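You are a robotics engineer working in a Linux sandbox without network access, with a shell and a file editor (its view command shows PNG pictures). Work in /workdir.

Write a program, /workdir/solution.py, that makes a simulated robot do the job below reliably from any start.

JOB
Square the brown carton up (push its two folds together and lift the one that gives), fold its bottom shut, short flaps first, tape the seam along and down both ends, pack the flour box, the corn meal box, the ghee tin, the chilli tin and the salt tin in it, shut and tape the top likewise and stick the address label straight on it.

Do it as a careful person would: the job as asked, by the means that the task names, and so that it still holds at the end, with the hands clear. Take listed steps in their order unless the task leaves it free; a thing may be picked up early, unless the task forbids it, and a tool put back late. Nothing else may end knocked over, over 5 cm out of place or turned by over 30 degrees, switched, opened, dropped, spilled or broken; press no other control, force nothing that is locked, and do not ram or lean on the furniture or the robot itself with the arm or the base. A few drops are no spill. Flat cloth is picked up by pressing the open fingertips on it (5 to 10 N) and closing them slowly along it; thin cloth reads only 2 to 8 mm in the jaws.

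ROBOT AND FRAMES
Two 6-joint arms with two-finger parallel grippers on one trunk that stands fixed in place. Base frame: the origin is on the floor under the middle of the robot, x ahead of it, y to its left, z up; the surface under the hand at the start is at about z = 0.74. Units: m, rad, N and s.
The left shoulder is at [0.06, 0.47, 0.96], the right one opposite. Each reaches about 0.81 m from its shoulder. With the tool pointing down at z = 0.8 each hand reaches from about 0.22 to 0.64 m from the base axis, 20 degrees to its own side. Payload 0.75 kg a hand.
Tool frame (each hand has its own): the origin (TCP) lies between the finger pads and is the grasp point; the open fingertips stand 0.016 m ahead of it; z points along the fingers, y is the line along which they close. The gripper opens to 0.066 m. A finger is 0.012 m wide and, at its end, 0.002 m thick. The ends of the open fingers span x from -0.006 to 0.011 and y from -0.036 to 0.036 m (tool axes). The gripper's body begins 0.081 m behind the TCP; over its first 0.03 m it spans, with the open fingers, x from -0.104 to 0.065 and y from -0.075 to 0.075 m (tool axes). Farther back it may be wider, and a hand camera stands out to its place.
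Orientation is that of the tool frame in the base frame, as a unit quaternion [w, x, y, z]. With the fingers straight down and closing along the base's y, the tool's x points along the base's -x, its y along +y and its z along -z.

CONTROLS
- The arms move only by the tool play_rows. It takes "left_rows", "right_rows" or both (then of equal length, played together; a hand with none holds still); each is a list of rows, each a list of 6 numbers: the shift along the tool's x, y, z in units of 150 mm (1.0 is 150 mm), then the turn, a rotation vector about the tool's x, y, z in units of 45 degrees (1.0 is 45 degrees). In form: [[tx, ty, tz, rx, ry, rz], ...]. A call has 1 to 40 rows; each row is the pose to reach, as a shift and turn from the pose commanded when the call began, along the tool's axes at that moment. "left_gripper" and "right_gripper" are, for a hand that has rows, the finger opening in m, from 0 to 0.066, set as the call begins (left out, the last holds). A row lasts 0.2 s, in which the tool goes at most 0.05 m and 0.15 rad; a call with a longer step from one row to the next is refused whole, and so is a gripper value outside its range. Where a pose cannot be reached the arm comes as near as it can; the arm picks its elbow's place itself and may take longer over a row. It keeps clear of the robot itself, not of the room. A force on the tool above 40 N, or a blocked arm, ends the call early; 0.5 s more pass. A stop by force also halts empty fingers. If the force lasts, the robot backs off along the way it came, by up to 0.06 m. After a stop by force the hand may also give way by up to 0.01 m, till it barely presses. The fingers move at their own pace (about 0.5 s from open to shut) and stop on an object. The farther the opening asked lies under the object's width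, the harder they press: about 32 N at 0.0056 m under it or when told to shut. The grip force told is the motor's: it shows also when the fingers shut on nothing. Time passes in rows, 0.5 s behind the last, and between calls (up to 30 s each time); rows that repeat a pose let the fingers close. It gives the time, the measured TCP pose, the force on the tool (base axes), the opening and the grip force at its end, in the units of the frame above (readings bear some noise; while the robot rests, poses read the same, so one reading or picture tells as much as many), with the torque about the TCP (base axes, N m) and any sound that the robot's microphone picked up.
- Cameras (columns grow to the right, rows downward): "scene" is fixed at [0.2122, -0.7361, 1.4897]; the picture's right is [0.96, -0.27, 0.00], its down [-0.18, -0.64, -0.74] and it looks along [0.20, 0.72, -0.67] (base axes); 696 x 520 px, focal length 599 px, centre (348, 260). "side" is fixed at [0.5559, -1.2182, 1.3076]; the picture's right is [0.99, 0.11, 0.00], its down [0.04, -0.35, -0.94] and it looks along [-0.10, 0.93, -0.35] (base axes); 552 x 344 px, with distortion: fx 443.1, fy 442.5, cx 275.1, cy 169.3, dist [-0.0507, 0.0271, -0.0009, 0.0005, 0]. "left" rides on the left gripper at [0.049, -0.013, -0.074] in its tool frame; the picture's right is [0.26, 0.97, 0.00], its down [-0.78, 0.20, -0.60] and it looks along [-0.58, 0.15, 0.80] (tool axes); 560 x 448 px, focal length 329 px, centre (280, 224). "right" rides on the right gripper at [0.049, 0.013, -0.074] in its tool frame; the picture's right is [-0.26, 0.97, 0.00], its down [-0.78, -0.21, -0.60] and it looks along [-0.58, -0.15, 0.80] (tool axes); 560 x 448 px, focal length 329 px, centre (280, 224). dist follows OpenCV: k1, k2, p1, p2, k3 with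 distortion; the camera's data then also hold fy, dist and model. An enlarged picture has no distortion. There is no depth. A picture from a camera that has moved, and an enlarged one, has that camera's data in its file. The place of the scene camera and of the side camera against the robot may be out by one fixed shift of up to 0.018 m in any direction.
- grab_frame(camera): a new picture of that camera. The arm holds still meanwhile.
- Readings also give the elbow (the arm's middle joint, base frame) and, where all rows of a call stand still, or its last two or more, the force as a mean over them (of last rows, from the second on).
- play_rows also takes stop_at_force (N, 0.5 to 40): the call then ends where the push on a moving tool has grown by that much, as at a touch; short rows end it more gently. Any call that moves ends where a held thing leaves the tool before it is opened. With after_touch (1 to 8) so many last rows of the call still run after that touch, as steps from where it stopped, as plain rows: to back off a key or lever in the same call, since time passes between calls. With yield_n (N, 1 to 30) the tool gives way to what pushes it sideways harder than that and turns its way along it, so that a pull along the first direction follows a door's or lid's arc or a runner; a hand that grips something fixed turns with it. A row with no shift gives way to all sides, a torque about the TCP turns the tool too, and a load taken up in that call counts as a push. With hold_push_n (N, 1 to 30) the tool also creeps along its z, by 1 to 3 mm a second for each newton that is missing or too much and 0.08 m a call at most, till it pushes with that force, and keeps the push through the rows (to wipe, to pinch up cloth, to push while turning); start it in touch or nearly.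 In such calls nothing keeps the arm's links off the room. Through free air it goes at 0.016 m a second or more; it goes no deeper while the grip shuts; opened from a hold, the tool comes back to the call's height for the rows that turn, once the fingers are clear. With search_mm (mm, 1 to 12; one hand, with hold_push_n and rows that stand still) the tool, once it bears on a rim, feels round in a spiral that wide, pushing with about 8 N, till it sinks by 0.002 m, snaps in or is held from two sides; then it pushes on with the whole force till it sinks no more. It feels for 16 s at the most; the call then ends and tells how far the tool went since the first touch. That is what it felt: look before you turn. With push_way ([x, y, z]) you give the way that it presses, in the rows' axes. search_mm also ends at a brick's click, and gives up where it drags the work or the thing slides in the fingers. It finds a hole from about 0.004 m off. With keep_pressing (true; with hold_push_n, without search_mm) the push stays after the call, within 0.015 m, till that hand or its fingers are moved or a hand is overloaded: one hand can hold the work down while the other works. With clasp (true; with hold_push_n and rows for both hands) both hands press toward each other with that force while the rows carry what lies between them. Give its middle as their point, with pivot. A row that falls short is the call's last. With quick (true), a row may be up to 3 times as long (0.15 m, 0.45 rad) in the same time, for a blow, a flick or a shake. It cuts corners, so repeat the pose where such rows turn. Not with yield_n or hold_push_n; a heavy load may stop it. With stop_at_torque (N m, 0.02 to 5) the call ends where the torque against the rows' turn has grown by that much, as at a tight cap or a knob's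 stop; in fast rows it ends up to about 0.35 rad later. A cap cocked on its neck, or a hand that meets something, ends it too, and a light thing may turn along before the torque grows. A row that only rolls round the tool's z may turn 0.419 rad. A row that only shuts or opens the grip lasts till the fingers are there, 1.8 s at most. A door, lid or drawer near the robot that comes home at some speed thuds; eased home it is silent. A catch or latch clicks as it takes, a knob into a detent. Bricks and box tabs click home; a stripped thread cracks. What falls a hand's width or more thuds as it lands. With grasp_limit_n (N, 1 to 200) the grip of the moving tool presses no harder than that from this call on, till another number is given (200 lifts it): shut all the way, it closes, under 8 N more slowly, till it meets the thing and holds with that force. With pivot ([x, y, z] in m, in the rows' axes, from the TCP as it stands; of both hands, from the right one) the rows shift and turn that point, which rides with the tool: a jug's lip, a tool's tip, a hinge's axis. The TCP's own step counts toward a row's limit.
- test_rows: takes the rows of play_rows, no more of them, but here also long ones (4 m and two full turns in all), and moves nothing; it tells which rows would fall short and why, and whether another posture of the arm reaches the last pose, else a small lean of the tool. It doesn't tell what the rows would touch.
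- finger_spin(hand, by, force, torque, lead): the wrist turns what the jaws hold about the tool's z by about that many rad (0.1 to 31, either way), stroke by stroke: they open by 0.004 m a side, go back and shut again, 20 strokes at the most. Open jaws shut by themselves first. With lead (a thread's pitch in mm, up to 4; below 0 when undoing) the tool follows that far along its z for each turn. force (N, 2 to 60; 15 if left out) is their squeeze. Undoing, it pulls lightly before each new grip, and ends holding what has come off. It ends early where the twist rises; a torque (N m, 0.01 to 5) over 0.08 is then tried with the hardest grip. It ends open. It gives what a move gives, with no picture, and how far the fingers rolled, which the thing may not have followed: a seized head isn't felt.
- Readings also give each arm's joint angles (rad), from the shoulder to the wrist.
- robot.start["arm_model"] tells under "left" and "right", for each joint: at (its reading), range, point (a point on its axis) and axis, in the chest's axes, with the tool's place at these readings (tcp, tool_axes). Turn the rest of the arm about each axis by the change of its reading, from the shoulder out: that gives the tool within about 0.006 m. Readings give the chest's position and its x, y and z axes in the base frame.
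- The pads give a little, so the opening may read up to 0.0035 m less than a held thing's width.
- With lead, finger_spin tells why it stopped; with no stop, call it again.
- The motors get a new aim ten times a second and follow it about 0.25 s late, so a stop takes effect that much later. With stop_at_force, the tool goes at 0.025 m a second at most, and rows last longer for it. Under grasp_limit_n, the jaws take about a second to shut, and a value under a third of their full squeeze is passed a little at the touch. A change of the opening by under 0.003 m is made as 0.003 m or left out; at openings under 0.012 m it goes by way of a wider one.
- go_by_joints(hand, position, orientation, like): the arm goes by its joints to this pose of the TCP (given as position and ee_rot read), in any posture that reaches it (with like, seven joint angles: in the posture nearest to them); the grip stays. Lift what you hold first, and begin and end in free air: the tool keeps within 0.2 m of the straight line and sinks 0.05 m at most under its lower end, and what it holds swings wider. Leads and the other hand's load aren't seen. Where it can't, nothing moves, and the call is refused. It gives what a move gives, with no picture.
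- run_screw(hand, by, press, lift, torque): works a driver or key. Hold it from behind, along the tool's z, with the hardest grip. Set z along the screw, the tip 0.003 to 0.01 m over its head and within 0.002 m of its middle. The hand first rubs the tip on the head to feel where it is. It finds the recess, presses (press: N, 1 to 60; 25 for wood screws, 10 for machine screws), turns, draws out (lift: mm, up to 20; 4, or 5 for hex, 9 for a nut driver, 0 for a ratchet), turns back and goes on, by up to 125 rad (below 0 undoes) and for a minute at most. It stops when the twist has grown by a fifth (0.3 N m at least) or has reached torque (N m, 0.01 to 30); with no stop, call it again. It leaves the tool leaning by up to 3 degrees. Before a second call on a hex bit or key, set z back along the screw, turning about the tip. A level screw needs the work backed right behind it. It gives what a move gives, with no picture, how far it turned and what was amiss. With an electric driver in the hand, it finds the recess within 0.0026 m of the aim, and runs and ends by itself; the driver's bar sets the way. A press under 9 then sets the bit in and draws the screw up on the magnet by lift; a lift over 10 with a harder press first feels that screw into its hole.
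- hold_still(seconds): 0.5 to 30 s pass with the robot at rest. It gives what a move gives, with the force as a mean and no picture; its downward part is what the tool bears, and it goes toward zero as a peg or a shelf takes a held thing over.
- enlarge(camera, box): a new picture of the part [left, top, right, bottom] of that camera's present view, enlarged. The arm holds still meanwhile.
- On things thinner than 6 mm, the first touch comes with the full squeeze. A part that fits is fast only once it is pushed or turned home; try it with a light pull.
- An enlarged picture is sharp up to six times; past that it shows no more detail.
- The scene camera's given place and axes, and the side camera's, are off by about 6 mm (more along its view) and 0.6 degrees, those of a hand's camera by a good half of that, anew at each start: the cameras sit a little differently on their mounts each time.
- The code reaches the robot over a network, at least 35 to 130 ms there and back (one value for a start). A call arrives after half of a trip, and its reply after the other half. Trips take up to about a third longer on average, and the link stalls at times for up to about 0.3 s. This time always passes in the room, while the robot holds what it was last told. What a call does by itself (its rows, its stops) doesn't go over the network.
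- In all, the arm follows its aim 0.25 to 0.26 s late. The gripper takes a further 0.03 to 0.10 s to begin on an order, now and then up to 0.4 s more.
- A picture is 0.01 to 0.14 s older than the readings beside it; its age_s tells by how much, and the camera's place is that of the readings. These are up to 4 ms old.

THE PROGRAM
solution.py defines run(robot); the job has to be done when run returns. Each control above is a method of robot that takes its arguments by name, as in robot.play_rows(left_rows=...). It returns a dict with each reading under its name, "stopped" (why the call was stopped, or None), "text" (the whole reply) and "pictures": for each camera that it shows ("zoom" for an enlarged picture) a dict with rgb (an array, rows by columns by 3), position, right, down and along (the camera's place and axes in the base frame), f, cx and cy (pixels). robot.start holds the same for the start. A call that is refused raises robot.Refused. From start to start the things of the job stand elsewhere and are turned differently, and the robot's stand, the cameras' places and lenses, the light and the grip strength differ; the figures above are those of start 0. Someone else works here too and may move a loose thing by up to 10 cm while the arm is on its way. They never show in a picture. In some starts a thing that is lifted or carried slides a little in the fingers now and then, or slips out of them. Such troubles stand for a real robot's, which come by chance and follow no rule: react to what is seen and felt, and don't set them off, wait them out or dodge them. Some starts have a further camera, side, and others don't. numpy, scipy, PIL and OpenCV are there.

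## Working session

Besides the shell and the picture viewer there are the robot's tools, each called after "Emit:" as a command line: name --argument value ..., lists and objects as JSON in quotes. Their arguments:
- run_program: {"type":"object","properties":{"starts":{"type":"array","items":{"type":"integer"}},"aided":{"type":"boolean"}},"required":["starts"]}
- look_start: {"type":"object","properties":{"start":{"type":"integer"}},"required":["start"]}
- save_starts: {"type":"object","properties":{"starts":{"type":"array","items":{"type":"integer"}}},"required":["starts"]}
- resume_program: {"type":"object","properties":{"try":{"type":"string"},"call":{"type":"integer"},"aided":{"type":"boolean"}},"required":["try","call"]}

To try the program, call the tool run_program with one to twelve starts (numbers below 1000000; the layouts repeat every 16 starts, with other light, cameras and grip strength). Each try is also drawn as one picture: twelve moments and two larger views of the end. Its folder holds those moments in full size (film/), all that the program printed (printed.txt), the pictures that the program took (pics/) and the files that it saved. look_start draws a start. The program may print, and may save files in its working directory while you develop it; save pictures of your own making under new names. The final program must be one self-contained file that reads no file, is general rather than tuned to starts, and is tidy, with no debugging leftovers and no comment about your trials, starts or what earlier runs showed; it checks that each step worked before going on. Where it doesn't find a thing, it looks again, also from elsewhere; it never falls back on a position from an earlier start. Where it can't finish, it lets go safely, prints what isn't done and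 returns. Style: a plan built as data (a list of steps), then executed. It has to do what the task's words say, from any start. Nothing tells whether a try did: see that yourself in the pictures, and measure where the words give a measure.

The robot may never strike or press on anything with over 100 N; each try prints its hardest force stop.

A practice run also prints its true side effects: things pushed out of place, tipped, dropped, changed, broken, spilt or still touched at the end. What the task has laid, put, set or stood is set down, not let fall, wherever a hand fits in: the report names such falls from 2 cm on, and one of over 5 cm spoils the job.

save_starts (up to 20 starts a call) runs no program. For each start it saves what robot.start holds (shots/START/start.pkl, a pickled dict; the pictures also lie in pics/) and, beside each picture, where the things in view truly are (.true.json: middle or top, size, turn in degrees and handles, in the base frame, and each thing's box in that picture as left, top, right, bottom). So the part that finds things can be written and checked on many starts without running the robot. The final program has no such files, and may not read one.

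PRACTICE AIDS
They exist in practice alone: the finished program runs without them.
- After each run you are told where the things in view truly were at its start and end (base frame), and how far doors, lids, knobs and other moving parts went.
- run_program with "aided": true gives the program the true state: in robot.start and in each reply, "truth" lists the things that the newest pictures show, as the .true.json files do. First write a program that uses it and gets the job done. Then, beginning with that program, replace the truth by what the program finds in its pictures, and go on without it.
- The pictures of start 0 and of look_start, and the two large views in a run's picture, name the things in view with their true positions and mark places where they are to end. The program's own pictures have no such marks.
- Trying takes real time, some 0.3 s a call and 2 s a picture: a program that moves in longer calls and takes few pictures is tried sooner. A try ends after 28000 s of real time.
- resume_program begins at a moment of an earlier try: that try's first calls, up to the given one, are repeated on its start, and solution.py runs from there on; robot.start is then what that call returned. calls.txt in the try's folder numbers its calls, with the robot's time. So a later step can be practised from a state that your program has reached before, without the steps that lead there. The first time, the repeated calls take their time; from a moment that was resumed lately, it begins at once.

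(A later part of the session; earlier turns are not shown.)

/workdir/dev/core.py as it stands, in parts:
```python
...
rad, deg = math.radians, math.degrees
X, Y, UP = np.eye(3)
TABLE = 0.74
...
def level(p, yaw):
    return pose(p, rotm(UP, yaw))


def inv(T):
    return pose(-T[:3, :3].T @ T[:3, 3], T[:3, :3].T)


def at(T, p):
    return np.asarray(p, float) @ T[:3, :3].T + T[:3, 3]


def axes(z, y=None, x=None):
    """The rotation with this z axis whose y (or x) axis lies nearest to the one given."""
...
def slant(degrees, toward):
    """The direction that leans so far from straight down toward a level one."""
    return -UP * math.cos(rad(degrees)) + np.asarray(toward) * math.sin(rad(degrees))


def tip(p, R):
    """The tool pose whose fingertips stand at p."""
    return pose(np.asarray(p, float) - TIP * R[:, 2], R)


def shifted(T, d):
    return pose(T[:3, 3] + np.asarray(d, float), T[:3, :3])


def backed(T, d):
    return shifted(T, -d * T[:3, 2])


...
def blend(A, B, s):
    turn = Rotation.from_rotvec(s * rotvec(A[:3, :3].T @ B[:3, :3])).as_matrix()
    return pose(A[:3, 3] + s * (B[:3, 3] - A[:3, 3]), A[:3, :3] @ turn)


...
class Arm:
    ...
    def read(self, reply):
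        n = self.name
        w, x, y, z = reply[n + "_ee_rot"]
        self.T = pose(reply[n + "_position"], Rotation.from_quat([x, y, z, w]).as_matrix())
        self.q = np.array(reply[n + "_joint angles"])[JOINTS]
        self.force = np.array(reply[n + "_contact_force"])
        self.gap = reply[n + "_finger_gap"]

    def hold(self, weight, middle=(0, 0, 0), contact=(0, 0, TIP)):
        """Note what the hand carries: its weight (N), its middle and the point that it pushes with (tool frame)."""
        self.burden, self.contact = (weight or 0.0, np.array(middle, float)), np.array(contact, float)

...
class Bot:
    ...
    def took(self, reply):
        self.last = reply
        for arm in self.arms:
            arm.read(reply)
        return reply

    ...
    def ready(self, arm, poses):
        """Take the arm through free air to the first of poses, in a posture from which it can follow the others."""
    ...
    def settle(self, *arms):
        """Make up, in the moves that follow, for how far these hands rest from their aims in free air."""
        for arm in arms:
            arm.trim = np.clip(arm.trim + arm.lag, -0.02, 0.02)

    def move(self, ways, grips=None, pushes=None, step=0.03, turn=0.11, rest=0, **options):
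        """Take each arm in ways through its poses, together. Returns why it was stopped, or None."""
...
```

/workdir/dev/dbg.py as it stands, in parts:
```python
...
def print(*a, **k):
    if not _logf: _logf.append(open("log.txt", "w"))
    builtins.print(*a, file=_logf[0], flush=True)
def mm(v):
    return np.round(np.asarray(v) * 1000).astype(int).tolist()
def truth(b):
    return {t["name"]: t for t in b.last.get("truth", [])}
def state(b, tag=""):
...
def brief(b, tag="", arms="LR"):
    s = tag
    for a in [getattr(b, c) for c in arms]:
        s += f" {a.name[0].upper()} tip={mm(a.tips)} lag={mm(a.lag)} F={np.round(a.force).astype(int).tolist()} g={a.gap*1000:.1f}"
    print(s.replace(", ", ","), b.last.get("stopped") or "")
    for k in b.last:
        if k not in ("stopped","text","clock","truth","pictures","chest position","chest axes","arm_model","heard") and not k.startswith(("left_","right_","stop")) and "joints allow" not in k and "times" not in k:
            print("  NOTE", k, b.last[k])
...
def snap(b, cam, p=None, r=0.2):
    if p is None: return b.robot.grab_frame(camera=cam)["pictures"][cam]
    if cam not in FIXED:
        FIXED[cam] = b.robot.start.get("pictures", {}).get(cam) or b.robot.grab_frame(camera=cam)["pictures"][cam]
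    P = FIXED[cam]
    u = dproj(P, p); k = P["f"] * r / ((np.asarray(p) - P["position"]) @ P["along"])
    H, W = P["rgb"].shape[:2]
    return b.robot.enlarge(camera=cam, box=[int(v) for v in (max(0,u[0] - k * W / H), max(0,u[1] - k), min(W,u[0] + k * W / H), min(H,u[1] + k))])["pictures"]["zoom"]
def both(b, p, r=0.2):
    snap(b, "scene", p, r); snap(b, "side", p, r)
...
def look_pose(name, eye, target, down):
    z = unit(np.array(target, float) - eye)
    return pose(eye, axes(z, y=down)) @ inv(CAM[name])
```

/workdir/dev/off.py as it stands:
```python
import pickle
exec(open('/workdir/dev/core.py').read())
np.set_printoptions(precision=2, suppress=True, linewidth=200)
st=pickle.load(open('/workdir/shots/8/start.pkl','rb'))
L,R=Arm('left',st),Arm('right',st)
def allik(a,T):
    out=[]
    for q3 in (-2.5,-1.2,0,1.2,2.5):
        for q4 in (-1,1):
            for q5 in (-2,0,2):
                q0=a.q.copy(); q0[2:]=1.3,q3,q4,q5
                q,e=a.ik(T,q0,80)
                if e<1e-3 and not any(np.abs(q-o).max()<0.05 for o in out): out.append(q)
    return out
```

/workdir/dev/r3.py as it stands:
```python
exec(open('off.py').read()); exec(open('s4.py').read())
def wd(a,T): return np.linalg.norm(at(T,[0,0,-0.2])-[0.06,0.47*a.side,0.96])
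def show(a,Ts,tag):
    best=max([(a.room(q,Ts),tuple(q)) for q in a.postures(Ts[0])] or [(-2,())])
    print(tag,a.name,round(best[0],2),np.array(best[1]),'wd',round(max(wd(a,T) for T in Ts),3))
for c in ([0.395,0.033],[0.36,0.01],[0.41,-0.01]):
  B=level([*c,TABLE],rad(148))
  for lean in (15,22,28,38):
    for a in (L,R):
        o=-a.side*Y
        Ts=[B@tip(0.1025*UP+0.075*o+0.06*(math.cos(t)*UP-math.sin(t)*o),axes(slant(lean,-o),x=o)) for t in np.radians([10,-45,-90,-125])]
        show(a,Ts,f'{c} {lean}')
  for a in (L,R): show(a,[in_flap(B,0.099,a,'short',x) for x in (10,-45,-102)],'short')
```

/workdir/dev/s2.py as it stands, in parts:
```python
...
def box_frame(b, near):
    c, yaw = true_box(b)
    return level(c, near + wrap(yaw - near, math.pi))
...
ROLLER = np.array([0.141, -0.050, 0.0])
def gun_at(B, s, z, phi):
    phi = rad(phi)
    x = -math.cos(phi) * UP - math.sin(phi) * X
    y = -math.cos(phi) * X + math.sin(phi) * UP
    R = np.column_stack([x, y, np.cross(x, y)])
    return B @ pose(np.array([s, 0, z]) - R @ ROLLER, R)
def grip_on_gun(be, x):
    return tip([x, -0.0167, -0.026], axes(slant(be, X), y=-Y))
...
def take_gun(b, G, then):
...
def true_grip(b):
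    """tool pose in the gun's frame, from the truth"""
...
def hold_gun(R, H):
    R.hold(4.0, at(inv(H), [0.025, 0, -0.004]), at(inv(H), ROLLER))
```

```bash
cd /workdir/dev; cat > r6.py <<'E'
exec(open('r3.py').read().split('for c in')[0]); exec(open('s2.py').read())
H=grip_on_gun(47,-0.038)
for pn in (58,45):
  path=[(-0.15,-0.03,2),(-0.125,-0.06,2),(-0.125,-0.004,6),(-0.122,0.012,14),(-0.112,0.02,20),(-0.04,0.016,20),(0.10,0.016,30),(0.128,0.01,pn-8),(0.126,-0.004,pn),(0.12,-0.065,pn),(0.14,-0.06,pn-10),(0.145,0.04,22)]
  for top in (0.179,0.105):
    print('phi',pn,'top',top)
    for y in (-0.03,0,0.03,0.06):
        out=f'y {y:5}'
        for x in (0.33,0.35,0.37,0.39,0.41,0.43):
            sc=[(max(wd(R,gun_at(level([x,y,TABLE],rad(az)),s,top+z,p)@H) for s,z,p in path),az) for az in range(130,175)]
            w,az=min(sc); out+=f' | {x}: {w:.3f} {az}'
        print(out)
E
python3 r6.py; python3 mont.py 50 -c 4 -s 0.6 1-999 
```

```text
phi 58 top 0.179
y -0.03 | 0.33: 0.533 157 | 0.35: 0.541 155 | 0.37: 0.550 153 | 0.39: 0.558 151 | 0.41: 0.568 149 | 0.43: 0.579 148
y     0 | 0.33: 0.552 158 | 0.35: 0.560 156 | 0.37: 0.569 154 | 0.39: 0.579 153 | 0.41: 0.587 151 | 0.43: 0.596 149
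y  0.03 | 0.33: 0.573 159 | 0.35: 0.581 157 | 0.37: 0.589 156 | 0.39: 0.597 154 | 0.41: 0.606 152 | 0.43: 0.617 150
y  0.06 | 0.33: 0.594 160 | 0.35: 0.602 159 | 0.37: 0.609 157 | 0.39: 0.617 155 | 0.41: 0.627 153 | 0.43: 0.636 152
phi 58 top 0.105
y -0.03 | 0.33: 0.504 158 | 0.35: 0.512 156 | 0.37: 0.521 154 | 0.39: 0.531 152 | 0.41: 0.542 150 | 0.43: 0.552 149
y     0 | 0.33: 0.525 159 | 0.35: 0.534 157 | 0.37: 0.543 155 | 0.39: 0.552 154 | 0.41: 0.561 152 | 0.43: 0.570 150
y  0.03 | 0.33: 0.547 160 | 0.35: 0.555 159 | 0.37: 0.563 157 | 0.39: 0.571 155 | 0.41: 0.580 153 | 0.43: 0.592 152
y  0.06 | 0.33: 0.569 161 | 0.35: 0.577 160 | 0.37: 0.584 158 | 0.39: 0.592 156 | 0.41: 0.603 154 | 0.43: 0.612 153
phi 45 top 0.179
y -0.03 | 0.33: 0.533 157 | 0.35: 0.541 155 | 0.37: 0.550 153 | 0.39: 0.558 151 | 0.41: 0.568 149 | 0.43: 0.579 148
y     0 | 0.33: 0.552 158 | 0.35: 0.560 156 | 0.37: 0.569 154 | 0.39: 0.579 153 | 0.41: 0.587 151 | 0.43: 0.596 149
y  0.03 | 0.33: 0.573 159 | 0.35: 0.581 157 | 0.37: 0.589 156 | 0.39: 0.597 154 | 0.41: 0.606 152 | 0.43: 0.617 150
y  0.06 | 0.33: 0.594 160 | 0.35: 0.602 159 | 0.37: 0.609 157 | 0.39: 0.617 155 | 0.41: 0.627 153 | 0.43: 0.636 152
phi 45 top 0.105
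y -0.03 | 0.33: 0.497 156 | 0.35: 0.506 154 | 0.37: 0.515 152 | 0.39: 0.526 150 | 0.41: 0.536 149 | 0.43: 0.546 147
y     0 | 0.33: 0.520 157 | 0.35: 0.528 156 | 0.37: 0.536 154 | 0.39: 0.545 152 | 0.41: 0.554 150 | 0.43: 0.566 148
y  0.03 | 0.33: 0.541 159 | 0.35: 0.548 157 | 0.37: 0.556 155 | 0.39: 0.566 153 | 0.41: 0.577 152 | 0.43: 0.585 150
y  0.06 | 0.33: 0.563 160 | 0.35: 0.570 158 | 0.37: 0.578 156 | 0.39: 0.589 155 | 0.41: 0.597 153 | 0.43: 0.606 151
/workdir/runs/050_start8 7 (624, 1672, 3)
```

```bash
cd /workdir/dev; cat > s5.py <<'E'

def shift_box(b, B, goal):
    hand = lambda arm, C, d, z=0.065: C @ tip([0, -arm.side * (0.0786 + d), z], axes(slant(30, arm.side * Y), x=-arm.side * Y))
    path = [blend(B, goal, s) for s in (0.33, 0.66, 1)]
    for arm in b.arms: b.ready(arm, [hand(arm, B, 0.035, 0.16), hand(arm, B, 0.02)] + [hand(arm, C, 0) for C in path])
    b.move({arm: hand(arm, B, 0.02) for arm in b.arms}, grips={b.L: 0.066, b.R: 0.066}); b.settle(*b.arms)
    b.move({arm: hand(arm, B, 0.003) for arm in b.arms}, pushes={arm: arm.side * 5 * B[:3, 1] for arm in b.arms}, step=0.01); state(b, "clasp")
    b.move({arm: [hand(arm, C, 0.003) for C in path] for arm in b.arms}, pushes={arm: arm.side * 5 * goal[:3, 1] for arm in b.arms}, step=0.01, turn=0.05); state(b, "there"); brief(b)
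    b.move({arm: hand(arm, goal, 0.02) for arm in b.arms}, step=0.008)
    b.move({arm: hand(arm, goal, 0.035, 0.2) for arm in b.arms}); state(b, "off")
def tape(b, G, top, pn=48):
    L, R = b.L, b.R
    B = box_frame(b, rad(150)); lead = B[:3, 0]
    H = grip_on_gun(46, -0.038)
    then = [gun_at(B, s, top + z, p) @ H for s, z, p in ((-0.15, 0.05, 15), (-0.14, -0.06, 2), (-0.11, 0.02, 15), (0.1, 0.016, 30), (0.12, -0.065, pn))]
    take_gun(b, G, then)
    H = true_grip(b); hold_gun(R, H)
    press = lambda z, s=0.035: B @ tip([s, 0, top + z], axes(slant(20, -X), x=X))
    b.ready(L, [press(0.09), press(0)])
    b.move({L: press(0.065)}, grips={L: 0.066}); b.settle(L)
    b.move({L: press(0.013)}, pushes={L: -8 * UP}, step=0.01); brief(b, "press", "L"); state(b)
    b.move({L: press(0.013)}, grips={L: 0.035}, pushes={L: -8 * UP}, rest=1)
    b.move({L: press(0.004)}, pushes={L: -18 * UP}, step=0.01, rest=1); brief(b, "press", "L"); state(b)
    B = box_frame(b, rad(150)); lead = B[:3, 0]
    def go(pts, push, tag, **k):
        b.move({R: [gun_at(B, s, top + z, phi) @ H for s, z, phi in pts]}, pushes={R: push}, step=k.pop("step", 0.008), **k)
        print(tag, pts[-1], mm(at(inv(B), at(R.T @ inv(H), ROLLER)) - top * UP), b.last["stopped"] or "", end=""); state(b)
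    go([(-0.16, 0.06, 12)], 0 * UP, "over", step=0.03); H = true_grip(b); hold_gun(R, H)
    go([(-0.15, -0.02, 4), (-0.14, -0.055, 2)], 0 * UP, "beside", step=0.02); b.settle(R)
    go([(-0.125, -0.06, 2)], 4 * lead, "wall")
    go([(-0.125, -0.004, 5)], 4 * lead + 2 * UP, "edge")
    go([(-0.125, 0.01, 10), (-0.118, 0.022, 15)], 1 * lead + 3 * UP, "edge")
    go([(-0.105, 0.022, 16), (-0.095, 0.016, 16)], 1 * lead - 3 * UP, "top")
    go([(-0.045, 0.016, 12)], -7 * UP, "top")
    b.move({L: press(0.01)}, rest=1)
    b.move({L: [press(0.03, 0.06), press(0.07, 0.12), shifted(press(0.08, 0.12), -0.16 * B[:3, 1])]}); state(b, "off")
    side = lambda z, s=0.0: B @ tip([s, -0.05, top + z], axes(slant(48, Y), x=-Y))
    b.ready(L, [shifted(side(0.05), -0.04 * B[:3, 1]), side(0)])
    b.move({L: side(0.025)}, grips={L: 0.05})
    b.move({L: side(0.004)}, pushes={L: -14 * UP}, step=0.01); state(b, "side")
    for s, phi in ((0.0, 16), (0.03, 20), (0.06, 24), (0.10, 30)): go([(s, 0.016, phi)], -7 * UP, "top")
    go([(0.115, 0.014, 36), (0.128, 0.010, pn - 6)], -3.5 * UP, "edge")
    go([(0.126, -0.004, pn)], -1 * UP - 2 * lead, "edge")
    go([(0.120, -0.006, pn)], -1 * UP - 6 * lead, "edge")
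    for z in (-0.025, -0.045, -0.065): go([(0.120, z, pn)], -1 * UP - 6 * lead, "wall")
    both(b, at(B, [0.11, 0, top]), 0.15)
    go([(0.14, -0.06, pn)], 0 * UP, "off")
    b.move({R: [shifted(R.aim, 0.13 * B[:3, 1] + 0.02 * UP), shifted(R.aim, 0.2 * B[:3, 1] + 0.15 * UP)]}, step=0.02); state(b, "away")
    b.move({L: side(0.01)}); b.move({L: [side(0.05), shifted(side(0.08), 0.1 * Y)]}); state(b)
    H = true_grip(b); hold_gun(R, H); R.trim = np.zeros(3)
    b.move({R: [shifted(G @ H, 0.25 * UP - 0.03 * Y), shifted(G @ H, 0.04 * UP)]}); b.settle(R)
    b.move({R: shifted(G @ H, 0.002 * UP)}, step=0.008)
    R.hold(None); b.move({R: G @ H}, rest=1)
    b.move({}, grips={R: 0.045}, rest=2)
    b.move({R: [backed(R.aim, 0.06), shifted(backed(R.aim, 0.08), 0.15 * UP)]}); print(truth(b).get("red tape gun"))
E
cat > e27.py <<'E'
RESUME = 66
def main(b):
    b.took(b.robot.hold_still(seconds=0.5))
    shift_box(b, box_frame(b, rad(150)), level([0.375, 0.0, TABLE], rad(154)))
    b.move({b.L: b.L.park})
    tape(b, level([0.506, -0.176, 0.769], rad(3)), 0.105)
    B = box_frame(b, rad(150))
    T = look_pose("left", at(B, [0.26, -0.05, 0.26]), at(B, [0.08, 0, 0.08]), -UP)
    b.ready(b.L, [T]); snap(b, "left"); both(b, at(B, 0.08 * UP), 0.15)
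E
./mk.sh core.py dbg.py s1.py s2.py s3.py s4.py s5.py e27.py
```

```text
(no output)
```

Emit:
resume_program --try "066_start8" --call 353 --aided true

```text
start 8: the program ran to its end; ended at 742 s after 58 calls; force stops 0; side effects: kit chilli was dropped, not set down; chilli tin was let fall 7 cm into its place; picture: runs/067_start8/film.png
truly, at the start (base frame, m): brown carton middle [0.438, 0.176, 0.742], turned -90.0 degrees; flour box middle [0.456, 0.448, 0.761], turned -35.0 degrees; brown carton inside top [0.394, 0.176, 0.818], turned -90.0 degrees; corn meal box middle [0.575, 0.519, 0.761], turned 24.0 degrees; ghee tin middle [0.298, 0.356, 0.761], turned -72.0 degrees; chilli tin middle [0.446, 0.635, 0.758], turned -171.0 degrees; salt tin middle [0.28, 0.47, 0.758], turned 159.0 degrees; address label middle [0.438, -0.37, 0.815], turned -64.0 degrees; brown carton back bottom flap middle [0.35, 0.026, 0.751], turned to 0.0 degrees (shut 90.0, open 0.0); brown carton right bottom flap middle [0.354, -0.004, 0.744], turned to -0.0 degrees (shut 90.0, open 0.0); brown carton front bottom flap middle [0.349, 0.176, 0.742], turned to 0.0 degrees (shut 90.0, open 0.0); brown carton back wall middle [0.439, 0.026, 0.751], turned to 178.0 degrees (shut 90.0, open 0.0); brown carton left bottom flap middle [0.353, 0.206, 0.748], turned to 0.0 degrees (shut 90.0, open 0.0); brown carton right wall middle [0.439, -0.004, 0.744], turned to 2.0 degrees (shut 90.0, open 0.0); brown carton left wall middle [0.438, 0.206, 0.748], turned to 2.0 degrees (shut 90.0, open 0.0); brown carton back top flap middle [0.527, 0.026, 0.751], turned to 0.0 degrees (shut 90.0, open 0.0)
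truly, at the end (base frame, m): brown carton middle [0.327, -0.059, 0.792], turned 153.0 degrees; chilli tin middle [0.447, 0.622, 0.758], turned -164.0 degrees; address label middle [0.438, -0.37, 0.815], turned -64.0 degrees; brown carton right top flap middle [0.299, 0.043, 0.839], turned to 90.0 degrees (shut 90.0, open 0.0); brown carton right wall middle [0.265, 0.059, 0.792], turned to 87.8 degrees (shut 90.0, open 0.0); brown carton front top flap middle [0.345, -0.025, 0.843], turned to 90.1 degrees (shut 90.0, open 0.0); brown carton left top flap middle [0.42, -0.022, 0.839], turned to 90.0 degrees (shut 90.0, open 0.0); brown carton back top flap middle [0.375, 0.046, 0.843], turned to 90.3 degrees (shut 90.0, open 0.0); red tape gun middle [0.509, -0.172, 0.769], turned 4.0 degrees; brown carton left wall middle [0.455, -0.039, 0.792], turned to 87.8 degrees (shut 90.0, open 0.0); label feeder middle [0.461, -0.359, 0.777], turned -64.0 degrees; brown carton back wall middle [0.393, 0.08, 0.792], turned to 92.2 degrees (shut 90.0, open 0.0); brown carton front bottom flap middle [0.345, -0.025, 0.742], turned to 90.0 degrees (shut 90.0, open 0.0)
truly, parts that move: brown carton back bottom flap turns from 90 (shut) to 0 (open) degrees: 0 at the start, 0 to 90.2 on the way, 90 at the end; brown carton right bottom flap turns from 90 (shut) to 0 (open) degrees: -0 at the start, -0 to 89.9 on the way, 89.7 at the end; brown carton front bottom flap turns from 90 (shut) to 0 (open) degrees: 0 at the start, 0 to 90.2 on the way, 90 at the end; brown carton back wall turns from 90 (shut) to 0 (open) degrees: 178 at the start, 92.2 to 178 on the way, 92.2 at the end; brown carton left bottom flap turns from 90 (shut) to 0 (open) degrees: 0 at the start, 0 to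 89.9 on the way, 89.7 at the end; brown carton right wall turns from 90 (shut) to 0 (open) degrees: 2 at the start, 2 to 87.8 on the way, 87.8 at the end; brown carton left wall turns from 90 (shut) to 0 (open) degrees: 2 at the start, 2 to 87.8 on the way, 87.8 at the end; brown carton back top flap turns from 90 (shut) to 0 (open) degrees: 0 at the start, -58.4 to 90.3 on the way, 90.3 at the end
```

```bash
cd /workdir/dev; ./lg 150 | head -90; ls /workdir/runs/067*/pics/*.png | tail -8; tail -1 /workdir/runs/067*/calls.txt
```

```text
resumed at 638.0 638.0
    clasp Bt=36 C[345, -24, 792] y137 t90 Ft=48 Lt=88 Rt=88
    there Bt=36 C[328, -57, 792] y153 t90 Ft=48 Lt=88 Rt=88
 L tip=[412,75,805] lag=[-1,-2,0] F=[17,-3,-5] g=66.0 R tip=[340,-71,806] lag=[-1,-2,-1] F=[5,7,-9] g=66.0 
    off Bt=36 C[327, -59, 792] y153 t90 Ft=48 Lt=88 Rt=88
at R tip=[468,-196,743] lag=[-1,1,0] F=[-8,-6,9] g=49.9 
shut R tip=[469,-194,743] lag=[-2,0,0] F=[-7,-7,7] g=22.3 
   gun off: centre [0, 1, 0] handle [1, 0, 0] tilt 0 expected 0 gap 0.0223
   grip: tips [-40, -17, -26] beta 30.1 lean 0.3 gap 0.0223
lift R tip=[469,-196,1020] lag=[-2,1,3] F=[1,2,-11] g=21.7 
   grip: tips [-39, -16, -26] beta 45.6 lean -1.3 gap 0.0217
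room 0.4602068458776929
   grip: tips [-39, -16, -26] beta 45.6 lean -1.3 gap 0.0217
press L tip=[333,30,856] lag=[-4,-4,2] F=[-2,1,10] g=65.7 
     Bt=78 C[327, -59, 792] y153 t90 Ft=85 Lt=90 Rt=89
press L tip=[334,32,850] lag=[-5,-6,-1] F=[0,1,28] g=34.4 
     Bt=89 C[327, -59, 792] y153 t90 Ft=90 Lt=90 Rt=90
over (-0.16, 0.06, 12) [-160, 1, 57] 
     Bt=89 C[327, -59, 792] y153 t90 Ft=90 Lt=90 Rt=90
   grip: tips [-38, -16, -26] beta 46.4 lean -2.2 gap 0.0217
beside (-0.14, -0.055, 2) [-143, 1, -57] 
     Bt=89 C[327, -59, 792] y153 t90 Ft=90 Lt=90 Rt=90
wall (-0.125, -0.06, 2) [-112, -4, -62] 
     Bt=89 C[327, -59, 792] y153 t90 Ft=90 Lt=90 Rt=90
edge (-0.125, -0.004, 5) [-111, -5, -5] 
     Bt=89 C[327, -59, 792] y153 t90 Ft=90 Lt=90 Rt=90
      heard rip 686.0
edge (-0.118, 0.022, 15) [-108, -7, 24] 
     Bt=89 C[327, -59, 792] y153 t90 Ft=90 Lt=90 Rt=90
      heard rip 687.5
top (-0.095, 0.016, 16) [-88, -2, 13] 
     Bt=90 C[327, -59, 792] y153 t90 Ft=90 Lt=90 Rt=90
      heard rip 689.1
top (-0.045, 0.016, 12) [-45, 3, 13] 
     Bt=90 C[327, -59, 792] y153 t90 Ft=90 Lt=90 Rt=90
    off Bt=90 C[327, -59, 792] y153 t90 Ft=90 Lt=90 Rt=90
    side Bt=90 C[327, -59, 792] y153 t90 Ft=90 Lt=90 Rt=90
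      heard rip, rip 701.1
top (0.0, 0.016, 16) [4, 3, 13] 
     Bt=90 C[327, -59, 792] y153 t90 Ft=90 Lt=90 Rt=90
      heard rip 702.9
top (0.03, 0.016, 20) [31, 2, 13] 
     Bt=90 C[327, -59, 792] y153 t90 Ft=90 Lt=90 Rt=90
      heard rip 704.7
top (0.06, 0.016, 24) [61, 2, 13] 
     Bt=90 C[327, -59, 792] y153 t90 Ft=90 Lt=90 Rt=90
      heard rip 706.9
top (0.1, 0.016, 30) [101, 2, 13] 
     Bt=90 C[327, -59, 792] y153 t90 Ft=90 Lt=90 Rt=90
edge (0.128, 0.01, 42) [136, 3, 0] 
     Bt=90 C[327, -59, 792] y153 t90 Ft=90 Lt=90 Rt=90
edge (0.126, -0.004, 48) [117, -2, -1] 
     Bt=90 C[327, -59, 792] y153 t90 Ft=90 Lt=90 Rt=90
      heard rip 712.0
edge (0.12, -0.006, 48) [101, -4, -3] 
     Bt=90 C[327, -59, 792] y153 t90 Ft=90 Lt=90 Rt=90
      heard snap 713.4
wall (0.12, -0.025, 48) [100, -7, -13] 
     Bt=90 C[327, -59, 792] y153 t90 Ft=90 Lt=90 Rt=90
      heard rip, snap, rip, snap 714.6
wall (0.12, -0.045, 48) [102, -13, -16] 
     Bt=90 C[327, -59, 792] y153 t90 Ft=90 Lt=90 Rt=90
wall (0.12, -0.065, 48) [101, -8, -55] 
     Bt=90 C[327, -59, 792] y153 t90 Ft=90 Lt=90 Rt=90
off (0.14, -0.06, 48) [142, -3, -57] 
     Bt=90 C[327, -59, 792] y153 t90 Ft=90 Lt=90 Rt=90
    away Bt=90 C[327, -59, 792] y153 t90 Ft=90 Lt=90 Rt=90
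     Bt=90 C[327, -59, 792] y153 t90 Ft=90 Lt=90 Rt=90
   grip: tips [-45, -14, -27] beta 44.2 lean -5.7 gap 0.022
{'name': 'red tape gun', 'centre': [0.509, -0.172, 0.769], 'size': [0.307, 0.125, 0.058], 'yaw': 4.0, 'tilt': 0, 'foot_top_z': [0.74, 0.798], 'handles
/workdir/runs/067_start8/pics/456_scene.png
/workdir/runs/067_start8/pics/457_zoom.png
/workdir/runs/067_start8/pics/458_side.png
/workdir/runs/067_start8/pics/459_zoom.png
/workdir/runs/067_start8/pics/470_left.png
/workdir/runs/067_start8/pics/471_zoom.png
/workdir/runs/067_start8/pics/472_zoom.png
411 742.2 s enlarge
```

```bash
cd /workdir; ls; cd dev; ls; wc -l core.py dbg.py s1.py s2.py s3.py s4.py s5.py; cat mk.sh; cat mont.py; cat lg
```

```text
__pycache__
dev
pics
runs
shots
solution.py
start0
core.py
dbg.py
e1.py
e10.py
e11.py
e12.py
e13.py
e14.py
e15.py
e16.py
e17.py
e18.py
e19.py
e2.py
e20.py
e21.py
e22.py
e23.py
e24.py
e25.py
e26.py
e27.py
e3.py
e4.py
e5.py
e6.py
e7.py
e8.py
e9.py
fit1.py
fit2.py
fit3.py
fit4.py
fit5.py
gun.py
lg
lib0.py
lib1.py
mk.sh
mont.py
off.py
r1.py
r2.py
r3.py
r4.py
r5.py
r6.py
s1.py
s2.py
s3.py
s4.py
s5.py
tab.py
topv.py
ut.py
  307 core.py
  100 dbg.py
   79 s1.py
   76 s2.py
   76 s3.py
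  131 s4.py
   55 s5.py
  824 total
#!/bin/bash
cd /workdir/dev; cat "$@" > /workdir/solution.py; python3 -m py_compile /workdir/solution.py
#!/usr/bin/env python3
"""mont.py RUN [-c cols] [-s scale] ids...  -> /tmp/m.png ; ids are picture numbers or ranges a-b, or f (film)"""
import sys, glob, cv2, numpy as np, os
a = sys.argv[1:]
run = a.pop(0)
runs = sorted(glob.glob('/workdir/runs/*'))
d = runs[-1] if run == 'l' else runs[int(run)] if run.startswith('-') else glob.glob(f'/workdir/runs/{int(run):03d}_*')[0]
cols, s, out = 2, 1.0, '/tmp/m.png'
while a and a[0] in ('-c', '-s', '-o'):
    k, v = a.pop(0), a.pop(0)
    if k == '-c': cols = int(v)
    elif k == '-s': s = float(v)
    else: out = v
fs = []
for x in a or ['1-999']:
    if x == 'f': fs += sorted(glob.glob(d + '/film/*.png')); continue
    if not x[0].isdigit(): fs += sorted(glob.glob(d + '/' + x)); continue
    lo, hi = (x.split('-') + [x])[:2] if '-' in x else (x, x)
    for i in range(int(lo), int(hi) + 1):
        fs += sorted(glob.glob(f'{d}/pics/{i:03d}_*.png'))
ims = []
for f in fs:
    im = cv2.imread(f)
    if s != 1: im = cv2.resize(im, None, fx=s, fy=s, interpolation=cv2.INTER_AREA)
    cv2.putText(im, os.path.basename(f)[:-4], (4, 16), 0, 0.55, (0, 255, 255), 2)
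    ims.append(im)
H, W = max(i.shape[0] for i in ims), max(i.shape[1] for i in ims)
M = np.zeros((H * ((len(ims) + cols - 1) // cols), W * min(cols, len(ims)), 3), np.uint8)
for k, im in enumerate(ims):
    M[k // cols * H:k // cols * H + im.shape[0], k % cols * W:k % cols * W + im.shape[1]] = im
cv2.imwrite(out, M); print(d, len(ims), M.shape)
#!/bin/bash
d=$(ls -d /workdir/runs/* | tail -${2:-1} | head -1); cut -c1-${1:-220} $d/log.txt
```

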